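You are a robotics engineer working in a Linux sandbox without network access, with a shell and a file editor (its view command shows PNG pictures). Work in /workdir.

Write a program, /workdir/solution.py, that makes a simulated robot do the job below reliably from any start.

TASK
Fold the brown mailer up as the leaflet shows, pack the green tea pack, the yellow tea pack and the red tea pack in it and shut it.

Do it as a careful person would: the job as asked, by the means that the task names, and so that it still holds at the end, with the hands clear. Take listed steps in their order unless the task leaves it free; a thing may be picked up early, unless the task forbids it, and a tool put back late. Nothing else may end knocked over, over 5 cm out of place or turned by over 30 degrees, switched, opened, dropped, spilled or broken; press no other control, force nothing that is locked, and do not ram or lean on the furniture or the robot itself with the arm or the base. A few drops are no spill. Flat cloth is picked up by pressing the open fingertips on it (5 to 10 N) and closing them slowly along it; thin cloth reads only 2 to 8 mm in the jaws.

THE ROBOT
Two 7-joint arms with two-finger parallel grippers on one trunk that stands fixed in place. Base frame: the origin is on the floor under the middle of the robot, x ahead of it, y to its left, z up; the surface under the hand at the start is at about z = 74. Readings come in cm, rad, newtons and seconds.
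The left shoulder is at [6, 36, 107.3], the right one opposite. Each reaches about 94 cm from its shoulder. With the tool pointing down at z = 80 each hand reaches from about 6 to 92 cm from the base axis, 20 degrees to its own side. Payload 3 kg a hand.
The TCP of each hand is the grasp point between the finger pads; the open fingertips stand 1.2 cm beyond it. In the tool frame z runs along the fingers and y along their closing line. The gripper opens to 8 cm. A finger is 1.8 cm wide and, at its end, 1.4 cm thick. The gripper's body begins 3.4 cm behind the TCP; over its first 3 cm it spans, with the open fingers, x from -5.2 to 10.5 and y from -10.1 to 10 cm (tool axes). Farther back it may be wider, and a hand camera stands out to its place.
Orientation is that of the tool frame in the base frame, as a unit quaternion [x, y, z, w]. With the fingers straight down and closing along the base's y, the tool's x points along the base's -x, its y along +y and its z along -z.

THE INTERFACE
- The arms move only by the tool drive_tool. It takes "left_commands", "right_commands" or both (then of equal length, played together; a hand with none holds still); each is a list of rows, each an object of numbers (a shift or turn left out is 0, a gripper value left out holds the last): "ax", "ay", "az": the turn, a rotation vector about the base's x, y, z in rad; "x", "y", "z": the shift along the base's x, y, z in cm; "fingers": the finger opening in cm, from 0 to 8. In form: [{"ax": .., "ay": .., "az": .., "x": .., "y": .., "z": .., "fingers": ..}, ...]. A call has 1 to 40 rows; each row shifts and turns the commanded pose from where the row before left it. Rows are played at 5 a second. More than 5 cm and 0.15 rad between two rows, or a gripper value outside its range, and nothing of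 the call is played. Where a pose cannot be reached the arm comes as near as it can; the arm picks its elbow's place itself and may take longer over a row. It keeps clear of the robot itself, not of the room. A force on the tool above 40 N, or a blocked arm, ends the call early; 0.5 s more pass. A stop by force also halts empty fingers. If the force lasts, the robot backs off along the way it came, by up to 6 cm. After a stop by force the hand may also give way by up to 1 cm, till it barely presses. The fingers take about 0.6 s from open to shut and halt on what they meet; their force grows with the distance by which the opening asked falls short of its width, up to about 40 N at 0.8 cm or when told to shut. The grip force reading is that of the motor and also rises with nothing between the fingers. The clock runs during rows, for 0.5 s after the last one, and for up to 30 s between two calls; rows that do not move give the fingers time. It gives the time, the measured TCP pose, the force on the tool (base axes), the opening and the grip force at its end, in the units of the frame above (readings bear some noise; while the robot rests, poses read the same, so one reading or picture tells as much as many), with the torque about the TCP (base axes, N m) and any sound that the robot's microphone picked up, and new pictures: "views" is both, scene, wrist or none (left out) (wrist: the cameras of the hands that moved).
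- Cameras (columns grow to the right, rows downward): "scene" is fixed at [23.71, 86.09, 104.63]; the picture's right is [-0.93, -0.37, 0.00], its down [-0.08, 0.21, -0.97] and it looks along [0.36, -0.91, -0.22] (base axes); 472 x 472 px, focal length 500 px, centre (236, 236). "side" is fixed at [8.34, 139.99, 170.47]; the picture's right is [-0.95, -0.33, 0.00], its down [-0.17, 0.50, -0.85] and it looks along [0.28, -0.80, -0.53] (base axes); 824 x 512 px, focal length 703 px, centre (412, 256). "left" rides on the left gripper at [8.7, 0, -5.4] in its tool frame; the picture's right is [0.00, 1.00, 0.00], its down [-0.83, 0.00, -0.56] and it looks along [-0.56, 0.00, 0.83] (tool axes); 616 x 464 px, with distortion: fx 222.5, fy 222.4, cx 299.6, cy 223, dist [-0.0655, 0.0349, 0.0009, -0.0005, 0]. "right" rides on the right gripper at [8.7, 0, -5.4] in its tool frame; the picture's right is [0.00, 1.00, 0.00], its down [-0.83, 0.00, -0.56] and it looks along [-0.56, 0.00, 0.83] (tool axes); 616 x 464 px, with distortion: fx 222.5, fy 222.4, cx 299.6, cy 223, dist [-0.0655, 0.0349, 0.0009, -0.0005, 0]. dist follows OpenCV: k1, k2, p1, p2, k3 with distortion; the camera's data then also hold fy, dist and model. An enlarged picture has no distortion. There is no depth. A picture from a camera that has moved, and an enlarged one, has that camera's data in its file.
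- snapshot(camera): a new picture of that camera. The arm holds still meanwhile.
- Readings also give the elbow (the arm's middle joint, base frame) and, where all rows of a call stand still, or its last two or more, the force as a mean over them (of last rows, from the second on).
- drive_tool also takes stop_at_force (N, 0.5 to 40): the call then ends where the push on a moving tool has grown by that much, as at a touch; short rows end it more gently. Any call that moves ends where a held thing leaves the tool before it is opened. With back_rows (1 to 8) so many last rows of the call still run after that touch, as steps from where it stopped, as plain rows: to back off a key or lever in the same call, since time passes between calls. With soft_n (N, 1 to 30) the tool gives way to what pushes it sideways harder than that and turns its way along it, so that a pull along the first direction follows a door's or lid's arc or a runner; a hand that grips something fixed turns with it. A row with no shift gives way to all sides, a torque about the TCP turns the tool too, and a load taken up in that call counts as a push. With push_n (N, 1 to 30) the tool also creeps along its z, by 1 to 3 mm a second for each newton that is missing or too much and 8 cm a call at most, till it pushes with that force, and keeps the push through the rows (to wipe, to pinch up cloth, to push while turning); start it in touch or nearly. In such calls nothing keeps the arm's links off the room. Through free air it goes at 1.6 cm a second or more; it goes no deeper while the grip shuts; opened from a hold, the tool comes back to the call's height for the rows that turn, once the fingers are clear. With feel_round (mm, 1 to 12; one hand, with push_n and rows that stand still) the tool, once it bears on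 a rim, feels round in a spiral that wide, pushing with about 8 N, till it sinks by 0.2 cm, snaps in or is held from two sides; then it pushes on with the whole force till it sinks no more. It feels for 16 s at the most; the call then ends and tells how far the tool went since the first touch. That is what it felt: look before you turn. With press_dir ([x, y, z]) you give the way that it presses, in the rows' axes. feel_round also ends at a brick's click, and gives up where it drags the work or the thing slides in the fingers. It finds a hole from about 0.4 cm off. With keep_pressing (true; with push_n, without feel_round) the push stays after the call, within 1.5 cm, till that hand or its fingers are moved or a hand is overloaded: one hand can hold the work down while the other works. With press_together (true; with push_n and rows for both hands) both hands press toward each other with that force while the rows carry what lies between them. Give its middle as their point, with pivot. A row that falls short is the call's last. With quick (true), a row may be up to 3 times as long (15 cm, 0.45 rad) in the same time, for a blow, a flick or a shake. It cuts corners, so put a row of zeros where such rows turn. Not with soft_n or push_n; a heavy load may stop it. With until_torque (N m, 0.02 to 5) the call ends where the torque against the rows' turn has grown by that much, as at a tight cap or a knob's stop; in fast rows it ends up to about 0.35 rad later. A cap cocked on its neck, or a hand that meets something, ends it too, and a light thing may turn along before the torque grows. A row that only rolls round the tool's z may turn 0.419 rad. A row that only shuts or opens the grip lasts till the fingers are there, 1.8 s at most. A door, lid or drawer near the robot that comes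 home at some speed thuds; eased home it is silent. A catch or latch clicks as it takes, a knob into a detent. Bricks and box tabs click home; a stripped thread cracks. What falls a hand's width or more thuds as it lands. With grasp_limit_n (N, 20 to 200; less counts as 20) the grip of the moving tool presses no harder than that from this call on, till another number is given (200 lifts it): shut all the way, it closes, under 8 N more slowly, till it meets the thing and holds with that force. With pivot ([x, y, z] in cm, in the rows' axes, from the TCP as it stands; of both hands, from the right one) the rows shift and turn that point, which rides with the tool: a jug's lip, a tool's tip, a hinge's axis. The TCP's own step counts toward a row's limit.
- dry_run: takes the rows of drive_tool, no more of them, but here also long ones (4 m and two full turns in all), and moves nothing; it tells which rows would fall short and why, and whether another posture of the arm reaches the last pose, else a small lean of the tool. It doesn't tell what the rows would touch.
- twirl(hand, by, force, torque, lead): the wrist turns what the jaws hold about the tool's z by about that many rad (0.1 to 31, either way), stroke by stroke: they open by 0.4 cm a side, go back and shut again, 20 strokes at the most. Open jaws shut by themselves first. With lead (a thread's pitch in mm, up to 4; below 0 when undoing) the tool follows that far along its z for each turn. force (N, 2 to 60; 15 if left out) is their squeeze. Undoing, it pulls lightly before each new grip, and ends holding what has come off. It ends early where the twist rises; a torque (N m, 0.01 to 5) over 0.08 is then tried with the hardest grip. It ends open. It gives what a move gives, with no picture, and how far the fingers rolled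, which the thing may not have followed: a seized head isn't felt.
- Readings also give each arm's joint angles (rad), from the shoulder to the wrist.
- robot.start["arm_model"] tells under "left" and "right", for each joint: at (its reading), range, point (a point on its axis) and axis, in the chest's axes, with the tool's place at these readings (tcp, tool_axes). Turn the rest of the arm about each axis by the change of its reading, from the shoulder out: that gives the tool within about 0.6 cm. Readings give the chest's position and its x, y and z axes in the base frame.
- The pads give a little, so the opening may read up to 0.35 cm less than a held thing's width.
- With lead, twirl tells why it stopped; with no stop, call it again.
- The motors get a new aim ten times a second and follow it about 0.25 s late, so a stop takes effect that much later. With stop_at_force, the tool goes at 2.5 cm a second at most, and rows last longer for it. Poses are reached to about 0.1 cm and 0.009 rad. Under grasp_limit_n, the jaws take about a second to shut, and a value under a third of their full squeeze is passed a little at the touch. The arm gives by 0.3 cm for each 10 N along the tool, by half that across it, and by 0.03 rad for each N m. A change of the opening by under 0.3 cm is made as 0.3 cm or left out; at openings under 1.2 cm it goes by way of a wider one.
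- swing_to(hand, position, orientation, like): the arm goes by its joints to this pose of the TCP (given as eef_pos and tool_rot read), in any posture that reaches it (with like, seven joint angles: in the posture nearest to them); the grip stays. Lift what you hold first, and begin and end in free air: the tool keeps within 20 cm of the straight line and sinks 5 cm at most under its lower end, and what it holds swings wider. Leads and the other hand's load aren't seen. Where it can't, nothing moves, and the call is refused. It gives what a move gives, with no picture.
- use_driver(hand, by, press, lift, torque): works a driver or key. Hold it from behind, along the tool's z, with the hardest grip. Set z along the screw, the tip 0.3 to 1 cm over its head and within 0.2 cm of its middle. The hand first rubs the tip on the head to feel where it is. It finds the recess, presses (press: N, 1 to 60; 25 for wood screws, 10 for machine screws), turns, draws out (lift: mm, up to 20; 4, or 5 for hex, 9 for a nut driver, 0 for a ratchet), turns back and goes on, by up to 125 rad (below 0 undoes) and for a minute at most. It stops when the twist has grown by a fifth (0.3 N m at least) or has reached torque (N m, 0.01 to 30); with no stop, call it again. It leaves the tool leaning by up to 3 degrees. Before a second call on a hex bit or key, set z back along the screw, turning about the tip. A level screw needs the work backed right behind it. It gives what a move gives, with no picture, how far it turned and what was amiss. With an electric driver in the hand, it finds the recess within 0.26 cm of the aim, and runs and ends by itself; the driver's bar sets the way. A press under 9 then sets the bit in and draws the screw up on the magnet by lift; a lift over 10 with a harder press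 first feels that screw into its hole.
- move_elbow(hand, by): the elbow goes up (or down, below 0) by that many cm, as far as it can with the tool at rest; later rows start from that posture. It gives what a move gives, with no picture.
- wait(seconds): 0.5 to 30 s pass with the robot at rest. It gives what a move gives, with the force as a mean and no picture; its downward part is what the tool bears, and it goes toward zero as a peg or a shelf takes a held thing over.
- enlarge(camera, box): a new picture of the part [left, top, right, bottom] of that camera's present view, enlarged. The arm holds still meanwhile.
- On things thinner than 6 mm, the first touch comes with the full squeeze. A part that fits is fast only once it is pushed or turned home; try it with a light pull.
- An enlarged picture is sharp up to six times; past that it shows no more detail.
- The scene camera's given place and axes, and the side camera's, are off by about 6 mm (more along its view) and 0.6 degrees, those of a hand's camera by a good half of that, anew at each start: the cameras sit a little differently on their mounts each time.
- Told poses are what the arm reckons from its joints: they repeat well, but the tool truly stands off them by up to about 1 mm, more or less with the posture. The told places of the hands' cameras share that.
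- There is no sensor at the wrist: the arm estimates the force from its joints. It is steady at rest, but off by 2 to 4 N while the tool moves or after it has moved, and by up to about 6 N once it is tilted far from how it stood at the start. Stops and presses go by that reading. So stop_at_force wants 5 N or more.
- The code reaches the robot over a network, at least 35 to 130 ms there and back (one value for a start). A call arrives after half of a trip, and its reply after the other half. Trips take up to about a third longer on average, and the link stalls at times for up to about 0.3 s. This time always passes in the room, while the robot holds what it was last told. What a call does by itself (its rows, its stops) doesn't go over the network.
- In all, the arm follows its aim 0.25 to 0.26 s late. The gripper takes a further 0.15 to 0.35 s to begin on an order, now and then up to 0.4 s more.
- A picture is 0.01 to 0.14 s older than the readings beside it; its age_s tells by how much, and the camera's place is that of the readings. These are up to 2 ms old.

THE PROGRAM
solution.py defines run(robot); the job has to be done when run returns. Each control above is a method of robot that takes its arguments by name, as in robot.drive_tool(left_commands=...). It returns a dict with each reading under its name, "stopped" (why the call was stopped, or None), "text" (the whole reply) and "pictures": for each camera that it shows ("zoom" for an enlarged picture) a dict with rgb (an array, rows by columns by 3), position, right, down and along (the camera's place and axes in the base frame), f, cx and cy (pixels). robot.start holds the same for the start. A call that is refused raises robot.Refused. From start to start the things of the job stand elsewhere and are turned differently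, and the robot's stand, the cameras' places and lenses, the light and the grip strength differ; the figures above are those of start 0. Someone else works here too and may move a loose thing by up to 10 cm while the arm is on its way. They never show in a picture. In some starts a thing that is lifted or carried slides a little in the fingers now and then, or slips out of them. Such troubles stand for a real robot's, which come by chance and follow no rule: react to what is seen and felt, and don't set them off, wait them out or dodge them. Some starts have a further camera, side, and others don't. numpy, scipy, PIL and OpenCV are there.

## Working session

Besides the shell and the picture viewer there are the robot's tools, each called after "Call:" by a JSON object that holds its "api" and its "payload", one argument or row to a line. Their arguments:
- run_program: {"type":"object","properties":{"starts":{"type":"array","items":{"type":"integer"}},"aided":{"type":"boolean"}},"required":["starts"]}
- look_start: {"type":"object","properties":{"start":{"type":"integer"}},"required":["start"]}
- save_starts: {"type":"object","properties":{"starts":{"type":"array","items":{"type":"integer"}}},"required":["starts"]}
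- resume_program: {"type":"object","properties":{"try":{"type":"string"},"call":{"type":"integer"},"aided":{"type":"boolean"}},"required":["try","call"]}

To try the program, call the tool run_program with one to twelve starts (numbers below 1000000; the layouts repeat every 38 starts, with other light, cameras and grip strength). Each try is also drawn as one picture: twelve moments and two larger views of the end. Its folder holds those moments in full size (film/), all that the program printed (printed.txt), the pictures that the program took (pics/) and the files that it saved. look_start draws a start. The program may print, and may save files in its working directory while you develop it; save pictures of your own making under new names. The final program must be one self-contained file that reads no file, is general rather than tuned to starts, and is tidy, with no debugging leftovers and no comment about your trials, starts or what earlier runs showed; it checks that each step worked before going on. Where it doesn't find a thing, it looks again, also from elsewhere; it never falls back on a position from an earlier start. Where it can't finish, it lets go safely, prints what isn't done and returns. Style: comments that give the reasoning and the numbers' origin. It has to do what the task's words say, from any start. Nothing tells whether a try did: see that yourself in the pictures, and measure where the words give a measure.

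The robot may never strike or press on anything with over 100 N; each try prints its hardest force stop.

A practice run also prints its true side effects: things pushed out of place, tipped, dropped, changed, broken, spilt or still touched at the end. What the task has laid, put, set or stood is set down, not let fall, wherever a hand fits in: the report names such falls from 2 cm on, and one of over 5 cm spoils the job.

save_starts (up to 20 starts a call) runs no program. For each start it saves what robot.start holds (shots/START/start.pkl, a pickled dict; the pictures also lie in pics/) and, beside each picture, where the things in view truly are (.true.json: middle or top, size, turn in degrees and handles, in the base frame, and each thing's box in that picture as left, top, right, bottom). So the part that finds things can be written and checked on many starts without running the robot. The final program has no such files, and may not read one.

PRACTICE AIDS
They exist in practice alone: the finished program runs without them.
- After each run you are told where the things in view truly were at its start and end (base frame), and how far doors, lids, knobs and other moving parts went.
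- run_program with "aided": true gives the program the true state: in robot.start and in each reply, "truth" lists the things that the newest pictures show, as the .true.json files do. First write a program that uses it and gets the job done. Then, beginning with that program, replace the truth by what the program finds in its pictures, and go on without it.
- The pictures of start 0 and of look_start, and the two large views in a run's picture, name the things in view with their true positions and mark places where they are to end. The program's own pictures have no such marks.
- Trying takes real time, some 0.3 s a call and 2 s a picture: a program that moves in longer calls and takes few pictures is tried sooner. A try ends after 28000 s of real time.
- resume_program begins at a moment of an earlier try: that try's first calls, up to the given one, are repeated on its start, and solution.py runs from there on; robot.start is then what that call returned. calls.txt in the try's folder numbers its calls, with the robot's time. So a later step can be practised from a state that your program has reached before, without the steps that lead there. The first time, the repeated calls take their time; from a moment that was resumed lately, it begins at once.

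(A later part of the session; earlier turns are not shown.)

```bash
cd /workdir && ls && cat mk && wc -l p?.py && ls old
```

```text
avg.npy
core.py
cs.py
ctl.py
dev.py
e.py
e_ch.py
e_drop.py
e_lid.py
e_lock.py
e_scan.py
e_show.py
e_sq.py
e_sq2.py
e_tab.py
ends.py
f2.py
f3.py
faces.py
fake.py
fl.py
kin.py
lg.py
lib0.py
links.py
loc.py
log.txt
m1.png
m2.png
mk
model.py
mont.py
nv.py
old
p1.py
p2.py
p3.py
p4.py
p5.py
p6.py
pics
pm.py
runs
rv.py
scan.py
see.py
shots
solution.py
stages.py
stages_063.py
start0
summ.py
sumry.py
t.py
t2.py
t3.py
t_all.py
vis.py
#!/bin/bash
# mk            final program ; mk dev [e.py]   with instrumentation ; mk res RUN CALL [e.py]  resume build
cd /workdir; cat p1.py p2.py p3.py p4.py p5.py p6.py > solution.py
if [ "$1" = dev ]; then echo "STATE=None" >> solution.py; cat dev.py $2 >> solution.py; fi
if [ "$1" = res ]; then cat model.py >> solution.py; python - $2 $3 >> solution.py <<'P'
import sys,glob
L=[l for l in open(glob.glob('runs/%s*'%sys.argv[1])[0]+'/states.txt') if int(l.split()[0])<=int(sys.argv[2])]
print('STATE=%s; N0=%s'%(L[-1].split(' ',1)[1].strip(),sys.argv[2]))
P
cat dev.py $4 >> solution.py; fi
  189 p1.py
  187 p2.py
  201 p3.py
  170 p4.py
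  332 p5.py
  415 p6.py
    6 pm.py
 1500 total
c10
c11
c12
c13
c14
c15
c16
core.py
dev.py
dev_084.py
e.py
fake.py
final_085.py
see.py
stages.py
```

```bash
cd /workdir && cat p1.py p2.py
```

```text
"""Fold the mailer from its flat blank, pack the three tea packs in it and shut it.

The hand cameras find everything by laying a jointed model of the mailer on the
outline of its colour. The work then goes: packs out of the way, blank slid to where
both arms reach it, ears, front and back wall, side walls with their tabs, packs,
wings, tuck and lid. A crease keeps about 58 % of the angle it was held at, so
whatever has to stand by itself is overbent first.

Lengths are in cm, angles in degrees and forces in N.
"""
from collections import Counter
from contextlib import suppress
from functools import partial
from itertools import product

import cv2
import numpy as np
from scipy.ndimage import map_coordinates
from scipy.optimize import brentq, least_squares
from scipy.spatial.transform import Rotation as Rot

HANDS = ('left', 'right')
TABLE = 74.0
EX, EY, EZ = np.eye(3)

# The gripper. Where the robot's description has no figure, it is read off the pictures.
TIP = np.array([0, 0, 1.2])     # middle of the fingertips in the tool frame
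FINGER = 1.35                   # thickness of a fingertip
PALM = 4.6                      # from the fingertips to the gripper's body
NEAREST, REACH = 35, 77         # level distances from the shoulder that suit the fingers straight down

# The mailer, measured on top views of the blank. Its frame has the origin under the
# middle of the floor, X along the long side and Y toward the lid.
HALF = 0.15                     # half the card's thickness
SIDE_X, WALL_Y = 9.83, 5.91     # creases round the floor
INNER_X = 9.0                   # the faces of the rolled side walls
EAR_X, EAR_LENGTH = 9.48, 5.47  # the ears' creases, and from there to their ends
SIDE_LENGTH = 12.07             # outer wall, top strip and inner wall lying flat
WING_X = 8.72                   # the wings' creases
LID_LENGTH, TUCK_LENGTH = 11.44, 5.16
LID_HINGE = np.array([0, WALL_Y, 5.94])             # with the back wall upright
BLANK_MIDDLE, BLANK_RADIUS = (0, 4.9, 0), 24.4      # the circle round the flat blank

PACKS = ('green', 'yellow', 'red')
PACK_SIZE = (4.0, 7.6, 3.0)


class Trouble(Exception):
    """A step did not work out; the text says how."""


# ---------------------------------------------------------------- geometry

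def vec(*v):
    return np.array(v, float)


def unit(v):
    return np.asarray(v, float) / np.linalg.norm(v)


def sind(a):
    return np.sin(np.radians(a))


def cosd(a):
    return np.cos(np.radians(a))


def wrap(a):
    return (a + 180) % 360 - 180


def turn(axis, angle):
    return Rot.from_rotvec(unit(axis) * np.radians(angle))


def steps(a, b, size):
    return np.linspace(a, b, 1 + max(1, int(np.ceil(abs(b - a) / size))))


def path(*stops, size=3):
    """Tuples on the straight legs between these, without the first."""
    stops = np.array(stops, float)
    return [a + (b - a) * t for a, b in zip(stops, stops[1:])
            for t in steps(0, 1, size / max(1e-3, abs(b - a).max()))[1:]]


def to_segment(p, a, b):
    """Distance, seen from above, of a point from the segment a-b."""
    p, d = np.subtract(p[:2], a[:2]), np.subtract(b[:2], a[:2])
    return np.linalg.norm(p - d * np.clip(p @ d / max(d @ d, 1e-9), 0, 1))


def tool(camera, lean=0, toward=None):
    """Fingers down with the hand's camera on this side; then the wrist leans that way, or toward."""
    x = unit(camera)
    upright = Rot.from_matrix(np.c_[x, np.cross(x, EZ), -EZ])
    return turn(np.cross(EZ, camera if toward is None else toward), lean) * upright


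def hand_at(side):
    """The hand that works on the mailer's right (+1) or left (-1) side."""
    return 'right' if side > 0 else 'left'


def other(hand):
    return 'right' if hand == 'left' else 'left'


class Frame:
    def __init__(self, origin, rotation):
        self.p, self.R = np.asarray(origin, float), rotation

    @staticmethod
    def flat(x, y, yaw):
        return Frame((x, y, TABLE), turn(EZ, yaw))

    @property
    def yaw(self):
        x = self.R.apply(EX)
        return np.degrees(np.arctan2(x[1], x[0]))

    def __call__(self, points):
        return self.p + self.R.apply(points)

    def local(self, points):
        return self.R.inv().apply(points - self.p)

    def about(self, point, axis, angle):
        R = self.R * turn(axis, angle)
        return Frame(self(point) - R.apply(point), R)

    def at(self, point, R, tool_point=TIP, opening=None):
        """The waypoint that brings a point of the tool to a point of this frame."""
        R = self.R * R
        return self(point) - R.apply(tool_point), R, opening


ORIGIN = Frame((0, 0, 0), Rot.identity())


def wall_frame(F, sy, angle):
    """The front (-1) or back (+1) wall raised from flat."""
    return F.about((0, sy * WALL_Y, HALF), sy * EX, angle)


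def mailer(angles):
    """The mailer's panels, each a frame and the corners of a convex slab in it.

    A crease that is not in angles lies flat.
    """
    panels = []

    def add(F, outline, sx=1, sy=1):
        panels.append((F, vec(*[(sx * x, sy * y, z) for x, y in outline for z in (0, 2 * HALF)])))

    def both(half):
        return half + [(-x, y) for x, y in half]

    def fold(F, crease, side, x):
        return F.about((side * x, 0, HALF), -side * EY, angles.get(crease, 0))

    walls = {sy: wall_frame(ORIGIN, sy, angles.get(('wall', sy), 0)) for sy in (-1, 1)}
    lid = walls[1].about((0, 11.7, HALF), EX, angles.get('lid', 0))
    tuck = lid.about((0, 23.14, HALF), EX, angles.get('tuck', 0))
    add(ORIGIN, both([(SIDE_X, -WALL_Y), (SIDE_X, WALL_Y)]))
    add(lid, both([(WING_X, 11.7), (WING_X, 23.14)]))
    add(tuck, both([(8.2, 23.14), (8.15, 26.5), (7.75, 27.45), (7.1, 28.05), (6, 28.3)]))
    for s in (-1, 1):
        add(walls[s], both([(EAR_X, WALL_Y), (EAR_X, 11.7)]), 1, s)
        for sy in (-1, 1):
            add(fold(walls[sy], ('ear', s, sy), s, EAR_X),
                [(EAR_X, 6.15), (14.95, 6.15), (14.95, 9.9), (12.5, 11.3), (EAR_X, 11.45)], s, sy)
        add(fold(lid, ('wing', s), s, WING_X),
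            [(WING_X, 12), (10.2, 12.6), (11.2, 13.4), (12.4, 15), (13.5, 16.8), (13.5, 20.8), (WING_X, 22.5)], s)
        F = ORIGIN
        for name, x0, y0, x1, y1 in (('outer', SIDE_X, 6, 15.63, 6), ('top', 15.63, 5.55, 16.31, 5.55),
                                     ('inner', 16.31, 5.55, 21.95, 5.3)):
            F = fold(F, (name, s), s, x0)
            add(F, [(x0, -y0), (x0, y0), (x1, -y1), (x1, y1)], s)
    return panels


def block(size):
    """A pack as a model of one slab; its sizes take the place of the angles."""
    return [(ORIGIN, vec(*product((-0.5, 0.5), (-0.5, 0.5), (0, 1))) * [size[k] for k in 'xyz'])]


# ---------------------------------------------------------------- moving

def home(hand):
    """Where a hand waits and turns its wrist: clear of the other, its camera on the whole table."""
    side = 1 if hand == 'left' else -1
    return vec(49, 31 * side, TABLE + 33), tool(vec(-cosd(30), side * sind(30), 0), -12), 8


# Joint angles of either arm at home, worked out from the arm's model: the elbow straight up,
# 19 cm outward and 19 cm inward.
ELBOW_UP = (0.06, -0.23, 0.08, 2.29, -0.06, 1.27, -0.36)
ELBOW_OUT = (-1.6, 0.74, 1.97, 2.24, -0.66, 1.52, 0.17)
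ELBOW_IN = (-1.21, -0.7, 1.17, 2.26, 0.51, 1.41, -0.86)


def shifted(waypoint, by):
    return (waypoint[0] + by, *waypoint[1:])


def raised(waypoint, by):
    return shifted(waypoint, by * EZ)


def nearest(way, p):
    return int(np.argmin([np.linalg.norm(waypoint[0] - p) for waypoint in way]))


class Arms:
    """Both arms, driven by waypoints (place, rotation, opening); None keeps what is there."""

    def __init__(self, robot):
        self.robot, self.reading = robot, robot.start
        chest, axes = vec(*robot.start['chest position']), vec(*robot.start['chest axes'])
        model = robot.start['arm_model']
        self.shoulder = {h: chest + vec(*model[h]['point'][0]) @ axes for h in HANDS}
        self.wrist_range = {h: np.degrees(model[h]['range'][6]) for h in HANDS}
        self.aim = {h: self.pose(h) for h in HANDS}
        self.clicks = 0

    def call(self, name, **arguments):
        try:
            reply = getattr(self.robot, name)(**arguments)
        except self.robot.Refused as refusal:
            raise Trouble(f'{name} was refused: {refusal}')
        if 'left_eef_pos' in reply:
            self.reading = reply
            self.clicks += sum(line.count('click') for line in reply['text'].split('\n') if line.startswith('heard'))
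        return reply

    def pose(self, hand):
        return vec(*self.reading[hand + '_eef_pos']), Rot.from_quat(self.reading[hand + '_tool_rot'])

    def opening(self, hand):
        return self.reading[hand + '_opening']

    def reach(self, hand, p):
        return np.linalg.norm(np.subtract(p[:2], self.shoulder[hand][:2]))

    def wait(self, seconds):
        self.call('wait', seconds=seconds)

    def rows(self, ways, step, swing):
        """The rows that take the hands through their waypoints in step, and where they end."""
        rows, now = {h: [] for h in ways}, {h: self.aim[h] for h in ways}
        for i in range(max(map(len, ways.values()))):
            legs = {}
            for h, way in ways.items():
                p, R, opening = (*way[min(i, len(way) - 1)], None)[:3]
                p, R = now[h][0] if p is None else p, now[h][1] if R is None else R
                legs[h] = (p - now[h][0], (R * now[h][1].inv()).as_rotvec(), opening)
                now[h] = (p, R)
            n = max(1, *(int(np.ceil(max(np.linalg.norm(d) / step, np.linalg.norm(r) / swing) - 1e-6))
                         for d, r, _ in legs.values()))
            for h, (d, r, opening) in legs.items():
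                row = dict(zip(('x', 'y', 'z', 'ax', 'ay', 'az'), map(float, np.r_[d, r] / n)))
                if opening is not None:
                    row['fingers'] = float(opening)
                rows[h] += [row] * n
        return rows, now

    def go(self, ways, step=3.0, swing=0.13, rest=1, feel=False, **options):
        """Drive {hand: waypoint or list of them} at step cm and swing rad a row.

        A stop is trouble, unless the move is meant to feel for something: then it gives False.
        """
        ways = {h: w if isinstance(w, list) else [w] for h, w in ways.items()}
        rows, end = self.rows(ways, step, swing)
        rows = {h + '_commands': r + [{'x': 0.0}] * rest for h, r in rows.items()}
        for i in range(0, len(next(iter(rows.values()))), 40):
            reply = self.call('drive_tool', **{k: r[i:i + 40] for k, r in rows.items()}, **options)
            why = reply['stopped'] or ('out of reach' in reply['text'] and 'a pose was out of reach')
            if why:
                # After a stop the robot counts on from the measured poses of both hands.
                self.aim = {h: self.pose(h) for h in HANDS}
                if 'left the tool' in why and all(self.opening(h) > 2.5 for h in ways):
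                    # Card that has touched both open jaws counts as held; losing it does no harm.
                    return self.go({h: w[nearest(w, self.aim[h][0]):] for h, w in ways.items()},
                                   step, swing, rest, feel, **options)
                if feel and reply['stopped']:
                    return False
                raise Trouble(why)
        self.aim.update(end)
        for h in ways:      # a wrist at its stop falls short without a word
            if (self.pose(h)[1] * end[h][1].inv()).magnitude() > 0.12:
                raise Trouble(f'the {h} wrist cannot turn as it should')
        return True

    def resync(self, hand):
        """In free air, count on from where the hand is: under a heavy load the robot lets its aim creep."""
        if np.linalg.norm(self.pose(hand)[0] - self.aim[hand][0]) > 0.25:
            self.aim[hand] = self.pose(hand)[0], self.aim[hand][1]

    def grip(self, hand, opening):
        # Only ever with the arm still: jaws that close on yielding card in a move read as a lost load.
        rows = [{'fingers': float(opening)}] * 5
        if self.call('drive_tool', **{hand + '_commands': rows})['stopped']:
            self.aim = {h: self.pose(h) for h in HANDS}
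            raise Trouble(self.reading['stopped'])

    def holds_card(self, hand):
        return 0.12 < self.opening(hand) < 0.9      # empty jaws read 0, one ply of card 0.26

    def pinch(self, hand, what):
        self.grip(hand, 0)
        if not self.holds_card(hand):
            raise Trouble(f'the {hand} hand has not got the {what}')

    def lift(self, hands, height):
        ways = {h: (vec(*self.aim[h][0][:2], TABLE + height), None)
                for h in hands if self.aim[h][0][2] < TABLE + height - 0.1}
        if ways:
            self.go(ways)

    def winding(self, hand, p, R):
        """How the tool gets from its aim to this pose with the last joint staying in its range.

        Gives the tilt, the twist about the fingers and that joint's angle in the end. The joint
        has to make up for the shoulder's turn too, and counts the other way in the left arm.
        """
        p0, R0 = self.aim[hand]
        z0, z1 = R0.apply(EZ), R.apply(EZ)
        axis = np.cross(z0, z1)
        tilt = Rot.from_rotvec(axis / max(np.linalg.norm(axis), 1e-9) * np.arctan2(np.linalg.norm(axis), z0 @ z1))
        twist = np.degrees(((tilt * R0).inv() * R).as_rotvec()[2])
        sense = 1 if hand == 'left' else -1
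        joint = np.degrees(self.reading[hand + '_joint angles'][6]) \
            - sense * (twist + self.bearing(hand, p) - self.bearing(hand, p0))
        turns = np.round((joint - self.wrist_range[hand].mean()) / 360)
        return tilt, twist + sense * 360 * turns, joint - 360 * turns

    def bearing(self, hand, p):
        d = p - self.shoulder[hand]
        return np.degrees(np.arctan2(d[1], d[0]))

    def wrist_room(self, hand, way):
        """How far the last joint stays from its stops along these waypoints."""
        joint = np.unwrap([self.winding(hand, *w[:2])[2] for w in way], period=360)
        low, high = self.wrist_range[hand]
        return min(joint.min() - low, high - joint.max())

    def flight(self, hand, waypoint):
        """Waypoints of a straight move through free air, the wrist turning the way it can."""
        p, R, opening = waypoint
        p0, R0 = self.aim[hand]
        tilt, twist, _ = self.winding(hand, p, R)
        return [(p0 + (p - p0) * t, Rot.from_rotvec(tilt.as_rotvec() * t) * R0 * turn(EZ, twist * t), opening)
                for t in steps(0, 1, 1 / 6)[1:]]

    def reachable(self, ways):
        """The robot's own verdict on going from home through these waypoints, both hands at once."""
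        rows, _ = self.rows({h: self.flight(h, (home(h)[0], way[0][1], None)) + [raised(way[0], 8)] + way
                             for h, way in ways.items()}, 100, 3)
        return 'fall short' not in self.call('dry_run', **{h + '_commands': r for h, r in rows.items()})['text']

    def fly(self, ways):
        self.go({h: self.flight(h, w) for h, w in ways.items()}, step=4.8, swing=0.148, rest=2)
        for h in ways:
            self.resync(h)

    def settle(self, hand, posture=ELBOW_UP):
        """At home, put the arm into a known posture; the elbow wanders as the rows add up."""
        if abs(np.subtract(self.reading[hand + '_joint angles'], posture)).max() > 0.12:
            p, R, _ = home(hand)
            self.call('swing_to', hand=hand, position=p.tolist(), orientation=R.as_quat().tolist(), like=list(posture))
            self.aim[hand] = p, R
```

```bash
cd /workdir && cat p3.py p4.py
```

```text
# ---------------------------------------------------------------- seeing

class Camera:
    """What is learnt about a hand camera: the bare table's tone, and how it sits off its told place."""

    def __init__(self):
        self.table_tone = None
        self.mount = np.zeros(6)


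class View:
    """One picture of a hand camera, freed of its distortion."""

    def __init__(self, picture, camera, hand_frame, opening):
        self.camera = camera
        self.p = vec(*picture['position'])
        self.axes = np.c_[picture['right'], picture['down'], picture['along']]
        self.f = vec(picture['f'], picture['fy'])
        self.c = vec(picture['cx'], picture['cy']) - 0.5    # counted from the first pixel's middle
        lens = vec((self.f[0], 0, self.c[0]), (0, self.f[1], self.c[1]), (0, 0, 1)), vec(*picture['dist'])
        rgb = cv2.GaussianBlur(cv2.undistort(picture['rgb'], *lens).astype('f4'), (0, 0), 0.8)
        # Ratios of the channels tell the colour whatever the light; the 4 tames the grain in the dark.
        r, g, b = np.moveaxis(np.log(rgb + 4), 2, 0)
        self.tone = np.dstack([r - b, r - g, g])
        self.masks = {}
        # The picture's lower part shows the gripper itself, here as boxes a little too large.
        own = [vec(*product((-6, 2.4), (-11, 11), (-3.5, -8)))]
        own += [vec(*[(x * wide, s * (opening / 2 + y), z) for x in (-1, 1)
                      for wide, back, z in ((1.2, 1.8, 1.5), (1.6, 3.3, -3.4)) for y in (-0.3, back)])
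                for s in (-1, 1)]
        self.free = cv2.erode(cv2.undistort(np.ones(r.shape, 'u1'), *lens), np.ones((5, 5)), borderValue=0)
        self.free[self.render(hand_frame, [(ORIGIN, corners) for corners in own]) > 0] = 0

    def inside(self, points, mount=None):
        """Points of the base frame in the camera's own."""
        mount = self.camera.mount if mount is None else mount
        return ((points - self.p) @ self.axes - mount[:3]) @ Rot.from_rotvec(mount[3:]).as_matrix()

    def project(self, points, mount=None):
        q = self.inside(points, mount)
        return q[..., :2] / np.maximum(q[..., 2:], 0.5) * self.f + self.c

    def sample(self, image, pixels, unseen=0.0):
        """The image at these pixels; unseen where they are off the picture or on the gripper."""
        u, v = np.moveaxis(np.rint(pixels).astype(int), -1, 0)
        seen = (u >= 0) & (u < image.shape[1]) & (v >= 0) & (v < image.shape[0])
        u, v = u * seen, v * seen
        return np.where(seen & (self.free[v, u] > 0), image[v, u], unseen)

    def learn_table_tone(self):
        """Most of the middle of the table is bare, and nothing on it is both as bright and as grey."""
        pixels = self.project(ground(np.arange(52, 76), np.arange(-50, 51))).reshape(-1, 2)
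        tone = np.stack([self.sample(self.tone[..., i], pixels, np.nan) for i in range(3)], 1)
        tone = tone[tone[:, 2] > np.nanpercentile(tone[:, 2], 80) - 0.3]
        self.camera.table_tone = np.median(tone[tone[:, 0] < np.percentile(tone[:, 0], 25) + 0.1], 0)

    def mask(self, colour):
        """1 where the picture has this colour, with soft edges.

        Against the table, log(red/blue) and log(red/green) are 0.30 and 0.14 on the card (up to
        twice that inside the box), 1.2 and 0.16 on yellow, 0.8 and 0.8 on red, -0.25 and -0.55
        on green. The limits lie about half way, so that edges stay where they are.
        """
        if colour not in self.masks:
            a, b, light = np.moveaxis(self.tone - self.camera.table_tone, 2, 0)
            found = {'table': (a > -0.1) & (a < 0.16) & (abs(b) < 0.08) & (abs(light + 0.1) < 0.45),
                     'brown': (a > 0.16) & (a < 0.8) & (b > 0.05) & (b > 0.25 * a) & (b < 0.4),
                     'yellow': (a > 0.6) & (b < 0.25 * a),
                     'red': (b > 0.38) & (b > 0.65 * a),
                     'green': (b < -0.25) & (b < 1.2 * a)}[colour]
            found = cv2.medianBlur(found.astype('u1'), 3) * self.free
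            if colour in PACKS:     # one convex patch, with the print on it filled in
                joined = cv2.morphologyEx(found, cv2.MORPH_CLOSE, np.ones((5, 5)))
                patches = cv2.findContours(joined, cv2.RETR_EXTERNAL, cv2.CHAIN_APPROX_SIMPLE)[0]
                found = np.zeros_like(found)
                for patch in sorted(patches, key=cv2.contourArea)[-1:]:
                    if cv2.contourArea(patch) > 30:
                        cv2.fillConvexPoly(found, cv2.convexHull(patch), 1)
            self.masks[colour] = cv2.GaussianBlur(found.astype('f4'), (0, 0), 0.8)
        return self.masks[colour]

    def hull(self, F, panel):
        """A slab's corners that bound its picture, in order, and their pixels; cut off 1 cm from the lens."""
        G, corners = panel
        depth = self.inside(F(G(corners)))[:, 2] - 1
        i, j = np.nonzero((depth > 0)[:, None] & (depth <= 0))
        cut = corners[i] + (corners[j] - corners[i]) * (depth[i] / (depth[i] - depth[j]))[:, None]
        corners = np.r_[corners[depth > 0], cut]
        if not len(corners):
            return corners, corners[:, :2]
        pixels = self.project(F(G(corners)))
        order = cv2.convexHull(pixels.astype('f4'), returnPoints=False)[:, 0]
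        return corners[order], pixels[order]

    def render(self, F, panels):
        image = np.zeros(self.tone.shape[:2], 'u1')
        for panel in panels:
            pixels = self.hull(F, panel)[1]
            if len(pixels):
                cv2.fillConvexPoly(image, np.rint(pixels * 16).astype('i4'), 1, shift=4)
        return image

    def overlap(self, F, panels, colour):
        """What the model and the colour have in common, as a share of all that either covers."""
        both = self.render(F, panels) * self.free, self.mask(colour)
        return np.minimum(*both).sum() / max(1, np.maximum(*both).sum())

    def edges(self, F, panels, colour, reach):
        """Points on the model's outline, and where within reach of each the colour really ends.

        Gives for those that found an edge: their panel, their place in it, the edge's pixel and
        the outward normal in cm a pixel; then the number of points that were in sight.
        """
        index, points, normals = [], [], []
        for k, panel in enumerate(panels):
            corners, pixels = self.hull(F, panel)
            for a, b, d in zip(corners, np.roll(corners, -1, 0), np.roll(pixels, -1, 0) - pixels):
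                if np.linalg.norm(d) > 3:
                    for t in steps(0, 1, 0.4 / np.linalg.norm(b - a))[1:-1]:
                        index.append(k)
                        points.append(a + (b - a) * t)
                        normals.append(unit((d[1], -d[0])))
        index, points, normals = np.array(index, int), np.reshape(points, (-1, 3)), np.reshape(normals, (-1, 2))
        placed = place(F, panels, index, points)
        pixels, scale = self.project(placed), self.f[0] / self.inside(placed)[:, 2:]
        # Not on the outline are edges with more of the model beyond them, and the slits between panels.
        model = self.render(F, panels)
        keep = np.all([self.sample(model, pixels + normals * np.maximum(d * scale, 2), 1) == 0
                       for d in (0.2, 0.5, 0.8)] + [self.sample(self.free, pixels - 4 * normals) > 0], 0)
        index, points, pixels, normals, scale = (x[keep] for x in (index, points, pixels, normals, scale))
        offsets = np.linspace(-reach, reach, 41)
        line = pixels[:, None] + offsets[:, None] * (normals * scale)[:, None]
        level = map_coordinates(self.mask(colour), [line[..., 1], line[..., 0]], order=1, mode='nearest') - 0.5
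        ends = (level[:, :-1] > 0) & (level[:, 1:] <= 0)
        rows, k = np.arange(len(index)), np.where(ends, abs(offsets[:-1]), np.inf).argmin(1)
        share = level[rows, k] / np.maximum(level[rows, k] - level[rows, k + 1], 1e-6)
        edge = line[rows, k] + share[:, None] * (line[rows, k + 1] - line[rows, k])
        return (*(x[ends[rows, k]] for x in (index, points, edge, normals / scale)), len(index))


def ground(xs, ys, height=0):
    """A grid of points on the table."""
    return np.stack(np.broadcast_arrays(vec(*xs)[:, None], vec(*ys), TABLE + height), -1)


def place(F, panels, index, points):
    """Points given in the frames of their panels, in the base frame."""
    R, p = vec(*[G.R.as_matrix() for G, _ in panels]), vec(*[G.p for G, _ in panels])
    return (np.einsum('nij,nj->ni', R[index], points) + p[index]) @ F.R.as_matrix().T + F.p


def candidates(views, panels, colour, xs, ys, yaws):
    """Poses on a grid at which most of the model falls on its colour: the best of some turns, best first."""
    points = np.vstack([G(share * V + (1 - share) * V.mean(0))[::2] for G, V in panels for share in (0.85, 0.4)])
    grid = ground(xs, ys).reshape(-1, 1, 3)

    def cover(yaw):
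        seen = [v.sample(v.mask(colour), v.project(grid + turn(EZ, yaw).apply(points)), np.nan) for v in views]
        return np.nan_to_num(np.fmax.reduce(seen), nan=0.7).mean(1)

    score = vec(*map(cover, yaws))
    best = score.max(1)
    peaks = [i for i in np.argsort(-best) if best[i] >= max(best[i - 1], best[(i + 1) % len(best)])]
    return [Frame.flat(*grid[score[i].argmax(), 0, :2], yaws[i]) for i in peaks[:5]]


def fit(views, model, angles, colour, F, loose=(), cameras=()):
    """Slide and turn a model on the table till its outline lies on the colour's edges.

    The loose angles and the mounts of the cameras are fitted along. Gives the frame, the
    angles and the share of the outline that was found within 0.25 cm.
    """
    first = np.r_[F.p[:2], F.yaw, [angles.get(k, 0) for k in loose], [m for c in cameras for m in c.mount]]
    # What keeps values in place that the pictures say little about: an edge point is good to
    # 0.1 cm, a mount to 0.3 cm and 0.006 rad by the robot's description.
    spread = np.r_[3, 3, 10, [10] * len(loose), ([0.3] * 3 + [0.006] * 3) * len(cameras)]
    expected = np.r_[first[:3 + len(loose)], np.zeros(6 * len(cameras))]
    rigid = model(angles)

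    def unpack(x):
        bent = {**angles, **dict(zip(loose, x[3:]))}
        mounts = dict(zip(cameras, x[3 + len(loose):].reshape(-1, 6)))
        return Frame.flat(*x[:3]), bent, model(bent) if loose else rigid, mounts

    def misses(x, edges):
        G, _, panels, mounts = unpack(x)
        return np.concatenate([((v.project(place(G, panels, index, points), mounts.get(v.camera)) - edge) * normals).sum(1)
                               for v, (index, points, edge, normals, _) in zip(views, edges)])

    x = first
    for reach in (2.0, 1.2, 0.6, 0.5):
        F, _, panels, _ = unpack(x)
        edges = [v.edges(F, panels, colour, reach) for v in views]
        x = least_squares(lambda x: np.r_[misses(x, edges), 0.1 * (x - expected) / spread], x,
                          loss='cauchy', f_scale=reach / 4, x_scale=spread, max_nfev=12).x
        F, angles_now, _, mounts = unpack(x)
        for camera, mount in mounts.items():
            camera.mount = mount
    return F, angles_now, (abs(misses(x, edges)) < 0.25).sum() / max(20, sum(e[-1] for e in edges))


class Job(Arms):
    """The arms together with what their cameras have found out."""

    def __init__(self, robot):
        super().__init__(robot)
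        self.cameras = {h: Camera() for h in HANDS}
        self.F = None           # the mailer's frame
        self.angles = {}        # its creases
        self.packs = {}         # colour: (frame, sizes)
        self.table = None       # near edge, leaflet's foot, right edge, left edge
        self.load = None        # the hand that carries a pack, and the way it has come
        self.views = []         # the newest pictures of the whole mailer
        self.tried = Counter()  # how often each way of taking hold has been chosen

    def view(self, hand):
        picture = self.call('snapshot', camera=hand)['pictures'][hand]
        view = View(picture, self.cameras[hand], Frame(*self.pose(hand)), self.opening(hand))
        if view.camera.table_tone is None:
            view.learn_table_tone()
        return view

    def ceiling(self):
        """The TCP's height at which the fingers pass over the mailer as it stands."""
        return 4 + max(6, *(G(V)[:, 2].max() for G, V in mailer(self.angles)))

    def park(self, hands=HANDS):
        hands = [h for h in hands if np.linalg.norm(self.aim[h][0] - home(h)[0]) > 0.5
                 or (self.aim[h][1] * home(h)[1].inv()).magnitude() > 0.05]
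        if hands:
            self.lift(hands, self.ceiling())
            # Hands that are near each other part before they turn, and one that stood aside comes last.
            inner = [h for h in hands if abs(self.aim[h][0][1]) < abs(home(h)[0][1])] or hands
            self.go({h: (self.aim[h][0] + 0.6 * (home(h)[0] - self.aim[h][0]), None) for h in inner}, step=4.8)
            self.fly({h: home(h) for h in hands})
            for h in hands:
                self.settle(h)

    def hover(self, ways):
        """Bring the hands over these waypoints; wrists that have far to turn do so at home."""
        tops = {h: raised(w, max(0, TABLE + self.ceiling() - w[0][2])) for h, w in ways.items()}
        turning = [h for h in ways if abs(self.winding(h, *tops[h][:2])[1]) > 25]
        self.lift(ways, self.ceiling())
        if turning:
            self.park(turning)
            self.fly({h: (home(h)[0], *tops[h][1:]) for h in turning})
        self.fly(tops)

    def approach(self, ways):
        """Go to waypoints by the mailer, making sure on the way that nobody has moved it."""
        self.hover(ways)
        self.confirm(ways)
        self.go(ways)
        self.confirm(ways)

    def confirm(self, hands):
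        """Nine tenths of the outline show where they should; after a shift by 3 cm under half of it does."""
        edges = [self.view(h).edges(self.F, mailer(self.angles), 'brown', 0.7) for h in hands]
        if sum(len(e[0]) for e in edges) < 0.7 * max(1, sum(e[-1] for e in edges)):
            raise Trouble('the mailer is not where it was')

    def locate(self, views, loose=(), cameras=(), least=0.45):
        """Find the mailer where it was, or else anywhere on the middle of the table.

        A right fit finds 0.7 to 0.95 of the outline, a wrong one about 0.3.
        """
        tries = [fit(views, mailer, self.angles, 'brown', self.F, loose)] if self.F else []
        if not tries or tries[0][2] < 0.6:
            starts = candidates(views, mailer(self.angles), 'brown',
                                np.arange(34, 82, 2), np.arange(-30, 31, 2), np.arange(0, 360, 5))
            tries += [fit(views, mailer, self.angles, 'brown', F, loose) for F in starts]
        F, angles, share = max(tries, key=lambda t: t[2])
        if cameras:
            F, angles, share = fit(views, mailer, angles, 'brown', F, loose, cameras)
        if share < least:
            raise Trouble('the mailer is not to be seen as it should be')
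        self.F, self.angles = F, angles

    def measure(self, crease, choices):
        """Take for a crease the angle that explains the newest pictures best.

        A panel's outline shifts by some 10 pixels a degree, unless it stands before other card.
        One pixel a degree then decides for the angle that it should have.
        """
        def wrong(angle):
            panels = mailer({**self.angles, crease: angle})
            return sum((abs(v.render(self.F, panels) - v.mask('brown')) * v.free).sum() for v in self.views) \
                + abs(angle - self.angles.get(crease, 0))

        self.angles[crease] = min(choices, key=wrong)
        return self.angles[crease]

    def search(self, find, views):
        """Call find with these pictures from home, and as long as it fails, with new ones from further out."""
        for forward, outward in ((14, 0), (0, 16), (14, 16)):
            with suppress(Trouble):
                return find(views)
            self.fly({h: (p + (forward, outward * np.sign(p[1]), 0), R, 8) for h in HANDS for p, R, _ in [home(h)]})
            views = [self.view(h) for h in HANDS]
            self.fly({h: home(h) for h in HANDS})
        return find(views)

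    def look(self, sprung=(), cameras=()):
        """Take the hands home and find the mailer from there, with the creases that have sprung back."""
        self.park()
        self.views = [self.view(h) for h in HANDS]
        for crease in sprung:
            self.measure(crease, range(0, 95, 5))
        self.search(lambda views: self.locate(views, sprung, cameras), self.views)

    def face(self):
        """New pictures of the standing mailer, whose lid the fingers hide from home."""
        self.park()
        outward = {'left': vec(-sind(25), cosd(25), 0), 'right': vec(-sind(25), -cosd(25), 0)}
        self.fly({h: (vec(54, 0, TABLE + 33) + 27 * d, tool(d, 25), 8) for h, d in outward.items()})
        self.views = [self.view(h) for h in HANDS]
        self.fly({h: home(h) for h in HANDS})

    def survey(self):
        """Find the mailer and the table, and how the cameras really sit.

        Their told places would put the blank off by half a centimetre. That error turns with the
        hand, so pictures of the blank from three sides give it away.
        """
        self.F, cameras = None, list(self.cameras.values())
        self.look(cameras=cameras)
        views, middle = list(self.views), self.F(BLANK_MIDDLE)
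        middle = vec(np.clip(middle[0], 48, 60), np.clip(middle[1], -8, 8), TABLE)
        for bearing, height in ((100, 24), (55, 30)):
            outward = {'left': vec(cosd(bearing), sind(bearing), 0), 'right': vec(cosd(bearing), -sind(bearing), 0)}
            self.fly({h: (middle + 19 * d + height * EZ, tool(d), 8) for h, d in outward.items()})
            views += [self.view(h) for h in HANDS]
        self.locate(views, cameras=cameras, least=0.75)
        self.find_table()

    def find_table(self):
        xs, ys = np.arange(22, 112), np.arange(-80, 81)
        grid = ground(xs, ys)
        bare, brown = (np.max([v.sample(v.mask(c), v.project(grid)) for v in self.views], 0) > 0.5
                       for c in ('table', 'brown'))
        near = np.argmax(bare[:, abs(ys) < 50].mean(1) > 0.3)
        across = bare[near + 3:near + 45].mean(0) > 0.3
        right, left = (s * min(abs(ys[(s * ys > 45) & ~across]), default=80) for s in (-1, 1))
        # The leaflet's paper looks like the table, but its lowest drawings are brown. They are seen
        # about 3 cm behind its foot.
        blank = np.max([v.sample(cv2.dilate(v.render(self.F, mailer(self.angles)), np.ones((7, 7))), v.project(grid))
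                        for v in self.views], 0) > 0
        drawings = cv2.erode((brown & ~blank).astype('u1'), np.ones((3, 3)))[:, abs(ys) < 35].any(1)
        far = min(xs[drawings & (xs > xs[near] + 30)] - 4, default=None)
        if far is None:
            raise Trouble('the leaflet is not to be seen')
        self.table = (xs[near], far, right, left)

    def find_pack(self, colour, views):
        """Fit a pack on the table, on whichever face it lies; gives its frame and its sizes in that."""
        view = max(views, key=lambda v: v.mask(colour).sum())
        rows, columns = np.nonzero(view.mask(colour) > 0.5)
        if not len(rows):
            raise Trouble(f'the {colour} pack is not to be seen')
        ray = view.axes @ np.r_[(vec(columns.mean(), rows.mean()) - view.c) / view.f, 1]
        x, y, _ = view.p + ray * (TABLE + 1.5 - view.p[2]) / ray[2]
        wide, long, high = PACK_SIZE
        tries = [fit([view], block, dict(zip('xyz', sizes)), colour, Frame.flat(x, y, yaw))
                 for sizes in (PACK_SIZE, (high, long, wide), (wide, high, long)) for yaw in (0, 45, 90, 135)]
        F, sizes, share = max(tries, key=lambda t: t[2] + 0.1 * (t[1]['z'] == high))
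        if share < 0.6:
            raise Trouble(f'the {colour} pack is not to be seen clearly')
        self.packs[colour] = F, sizes
        return F, sizes
```

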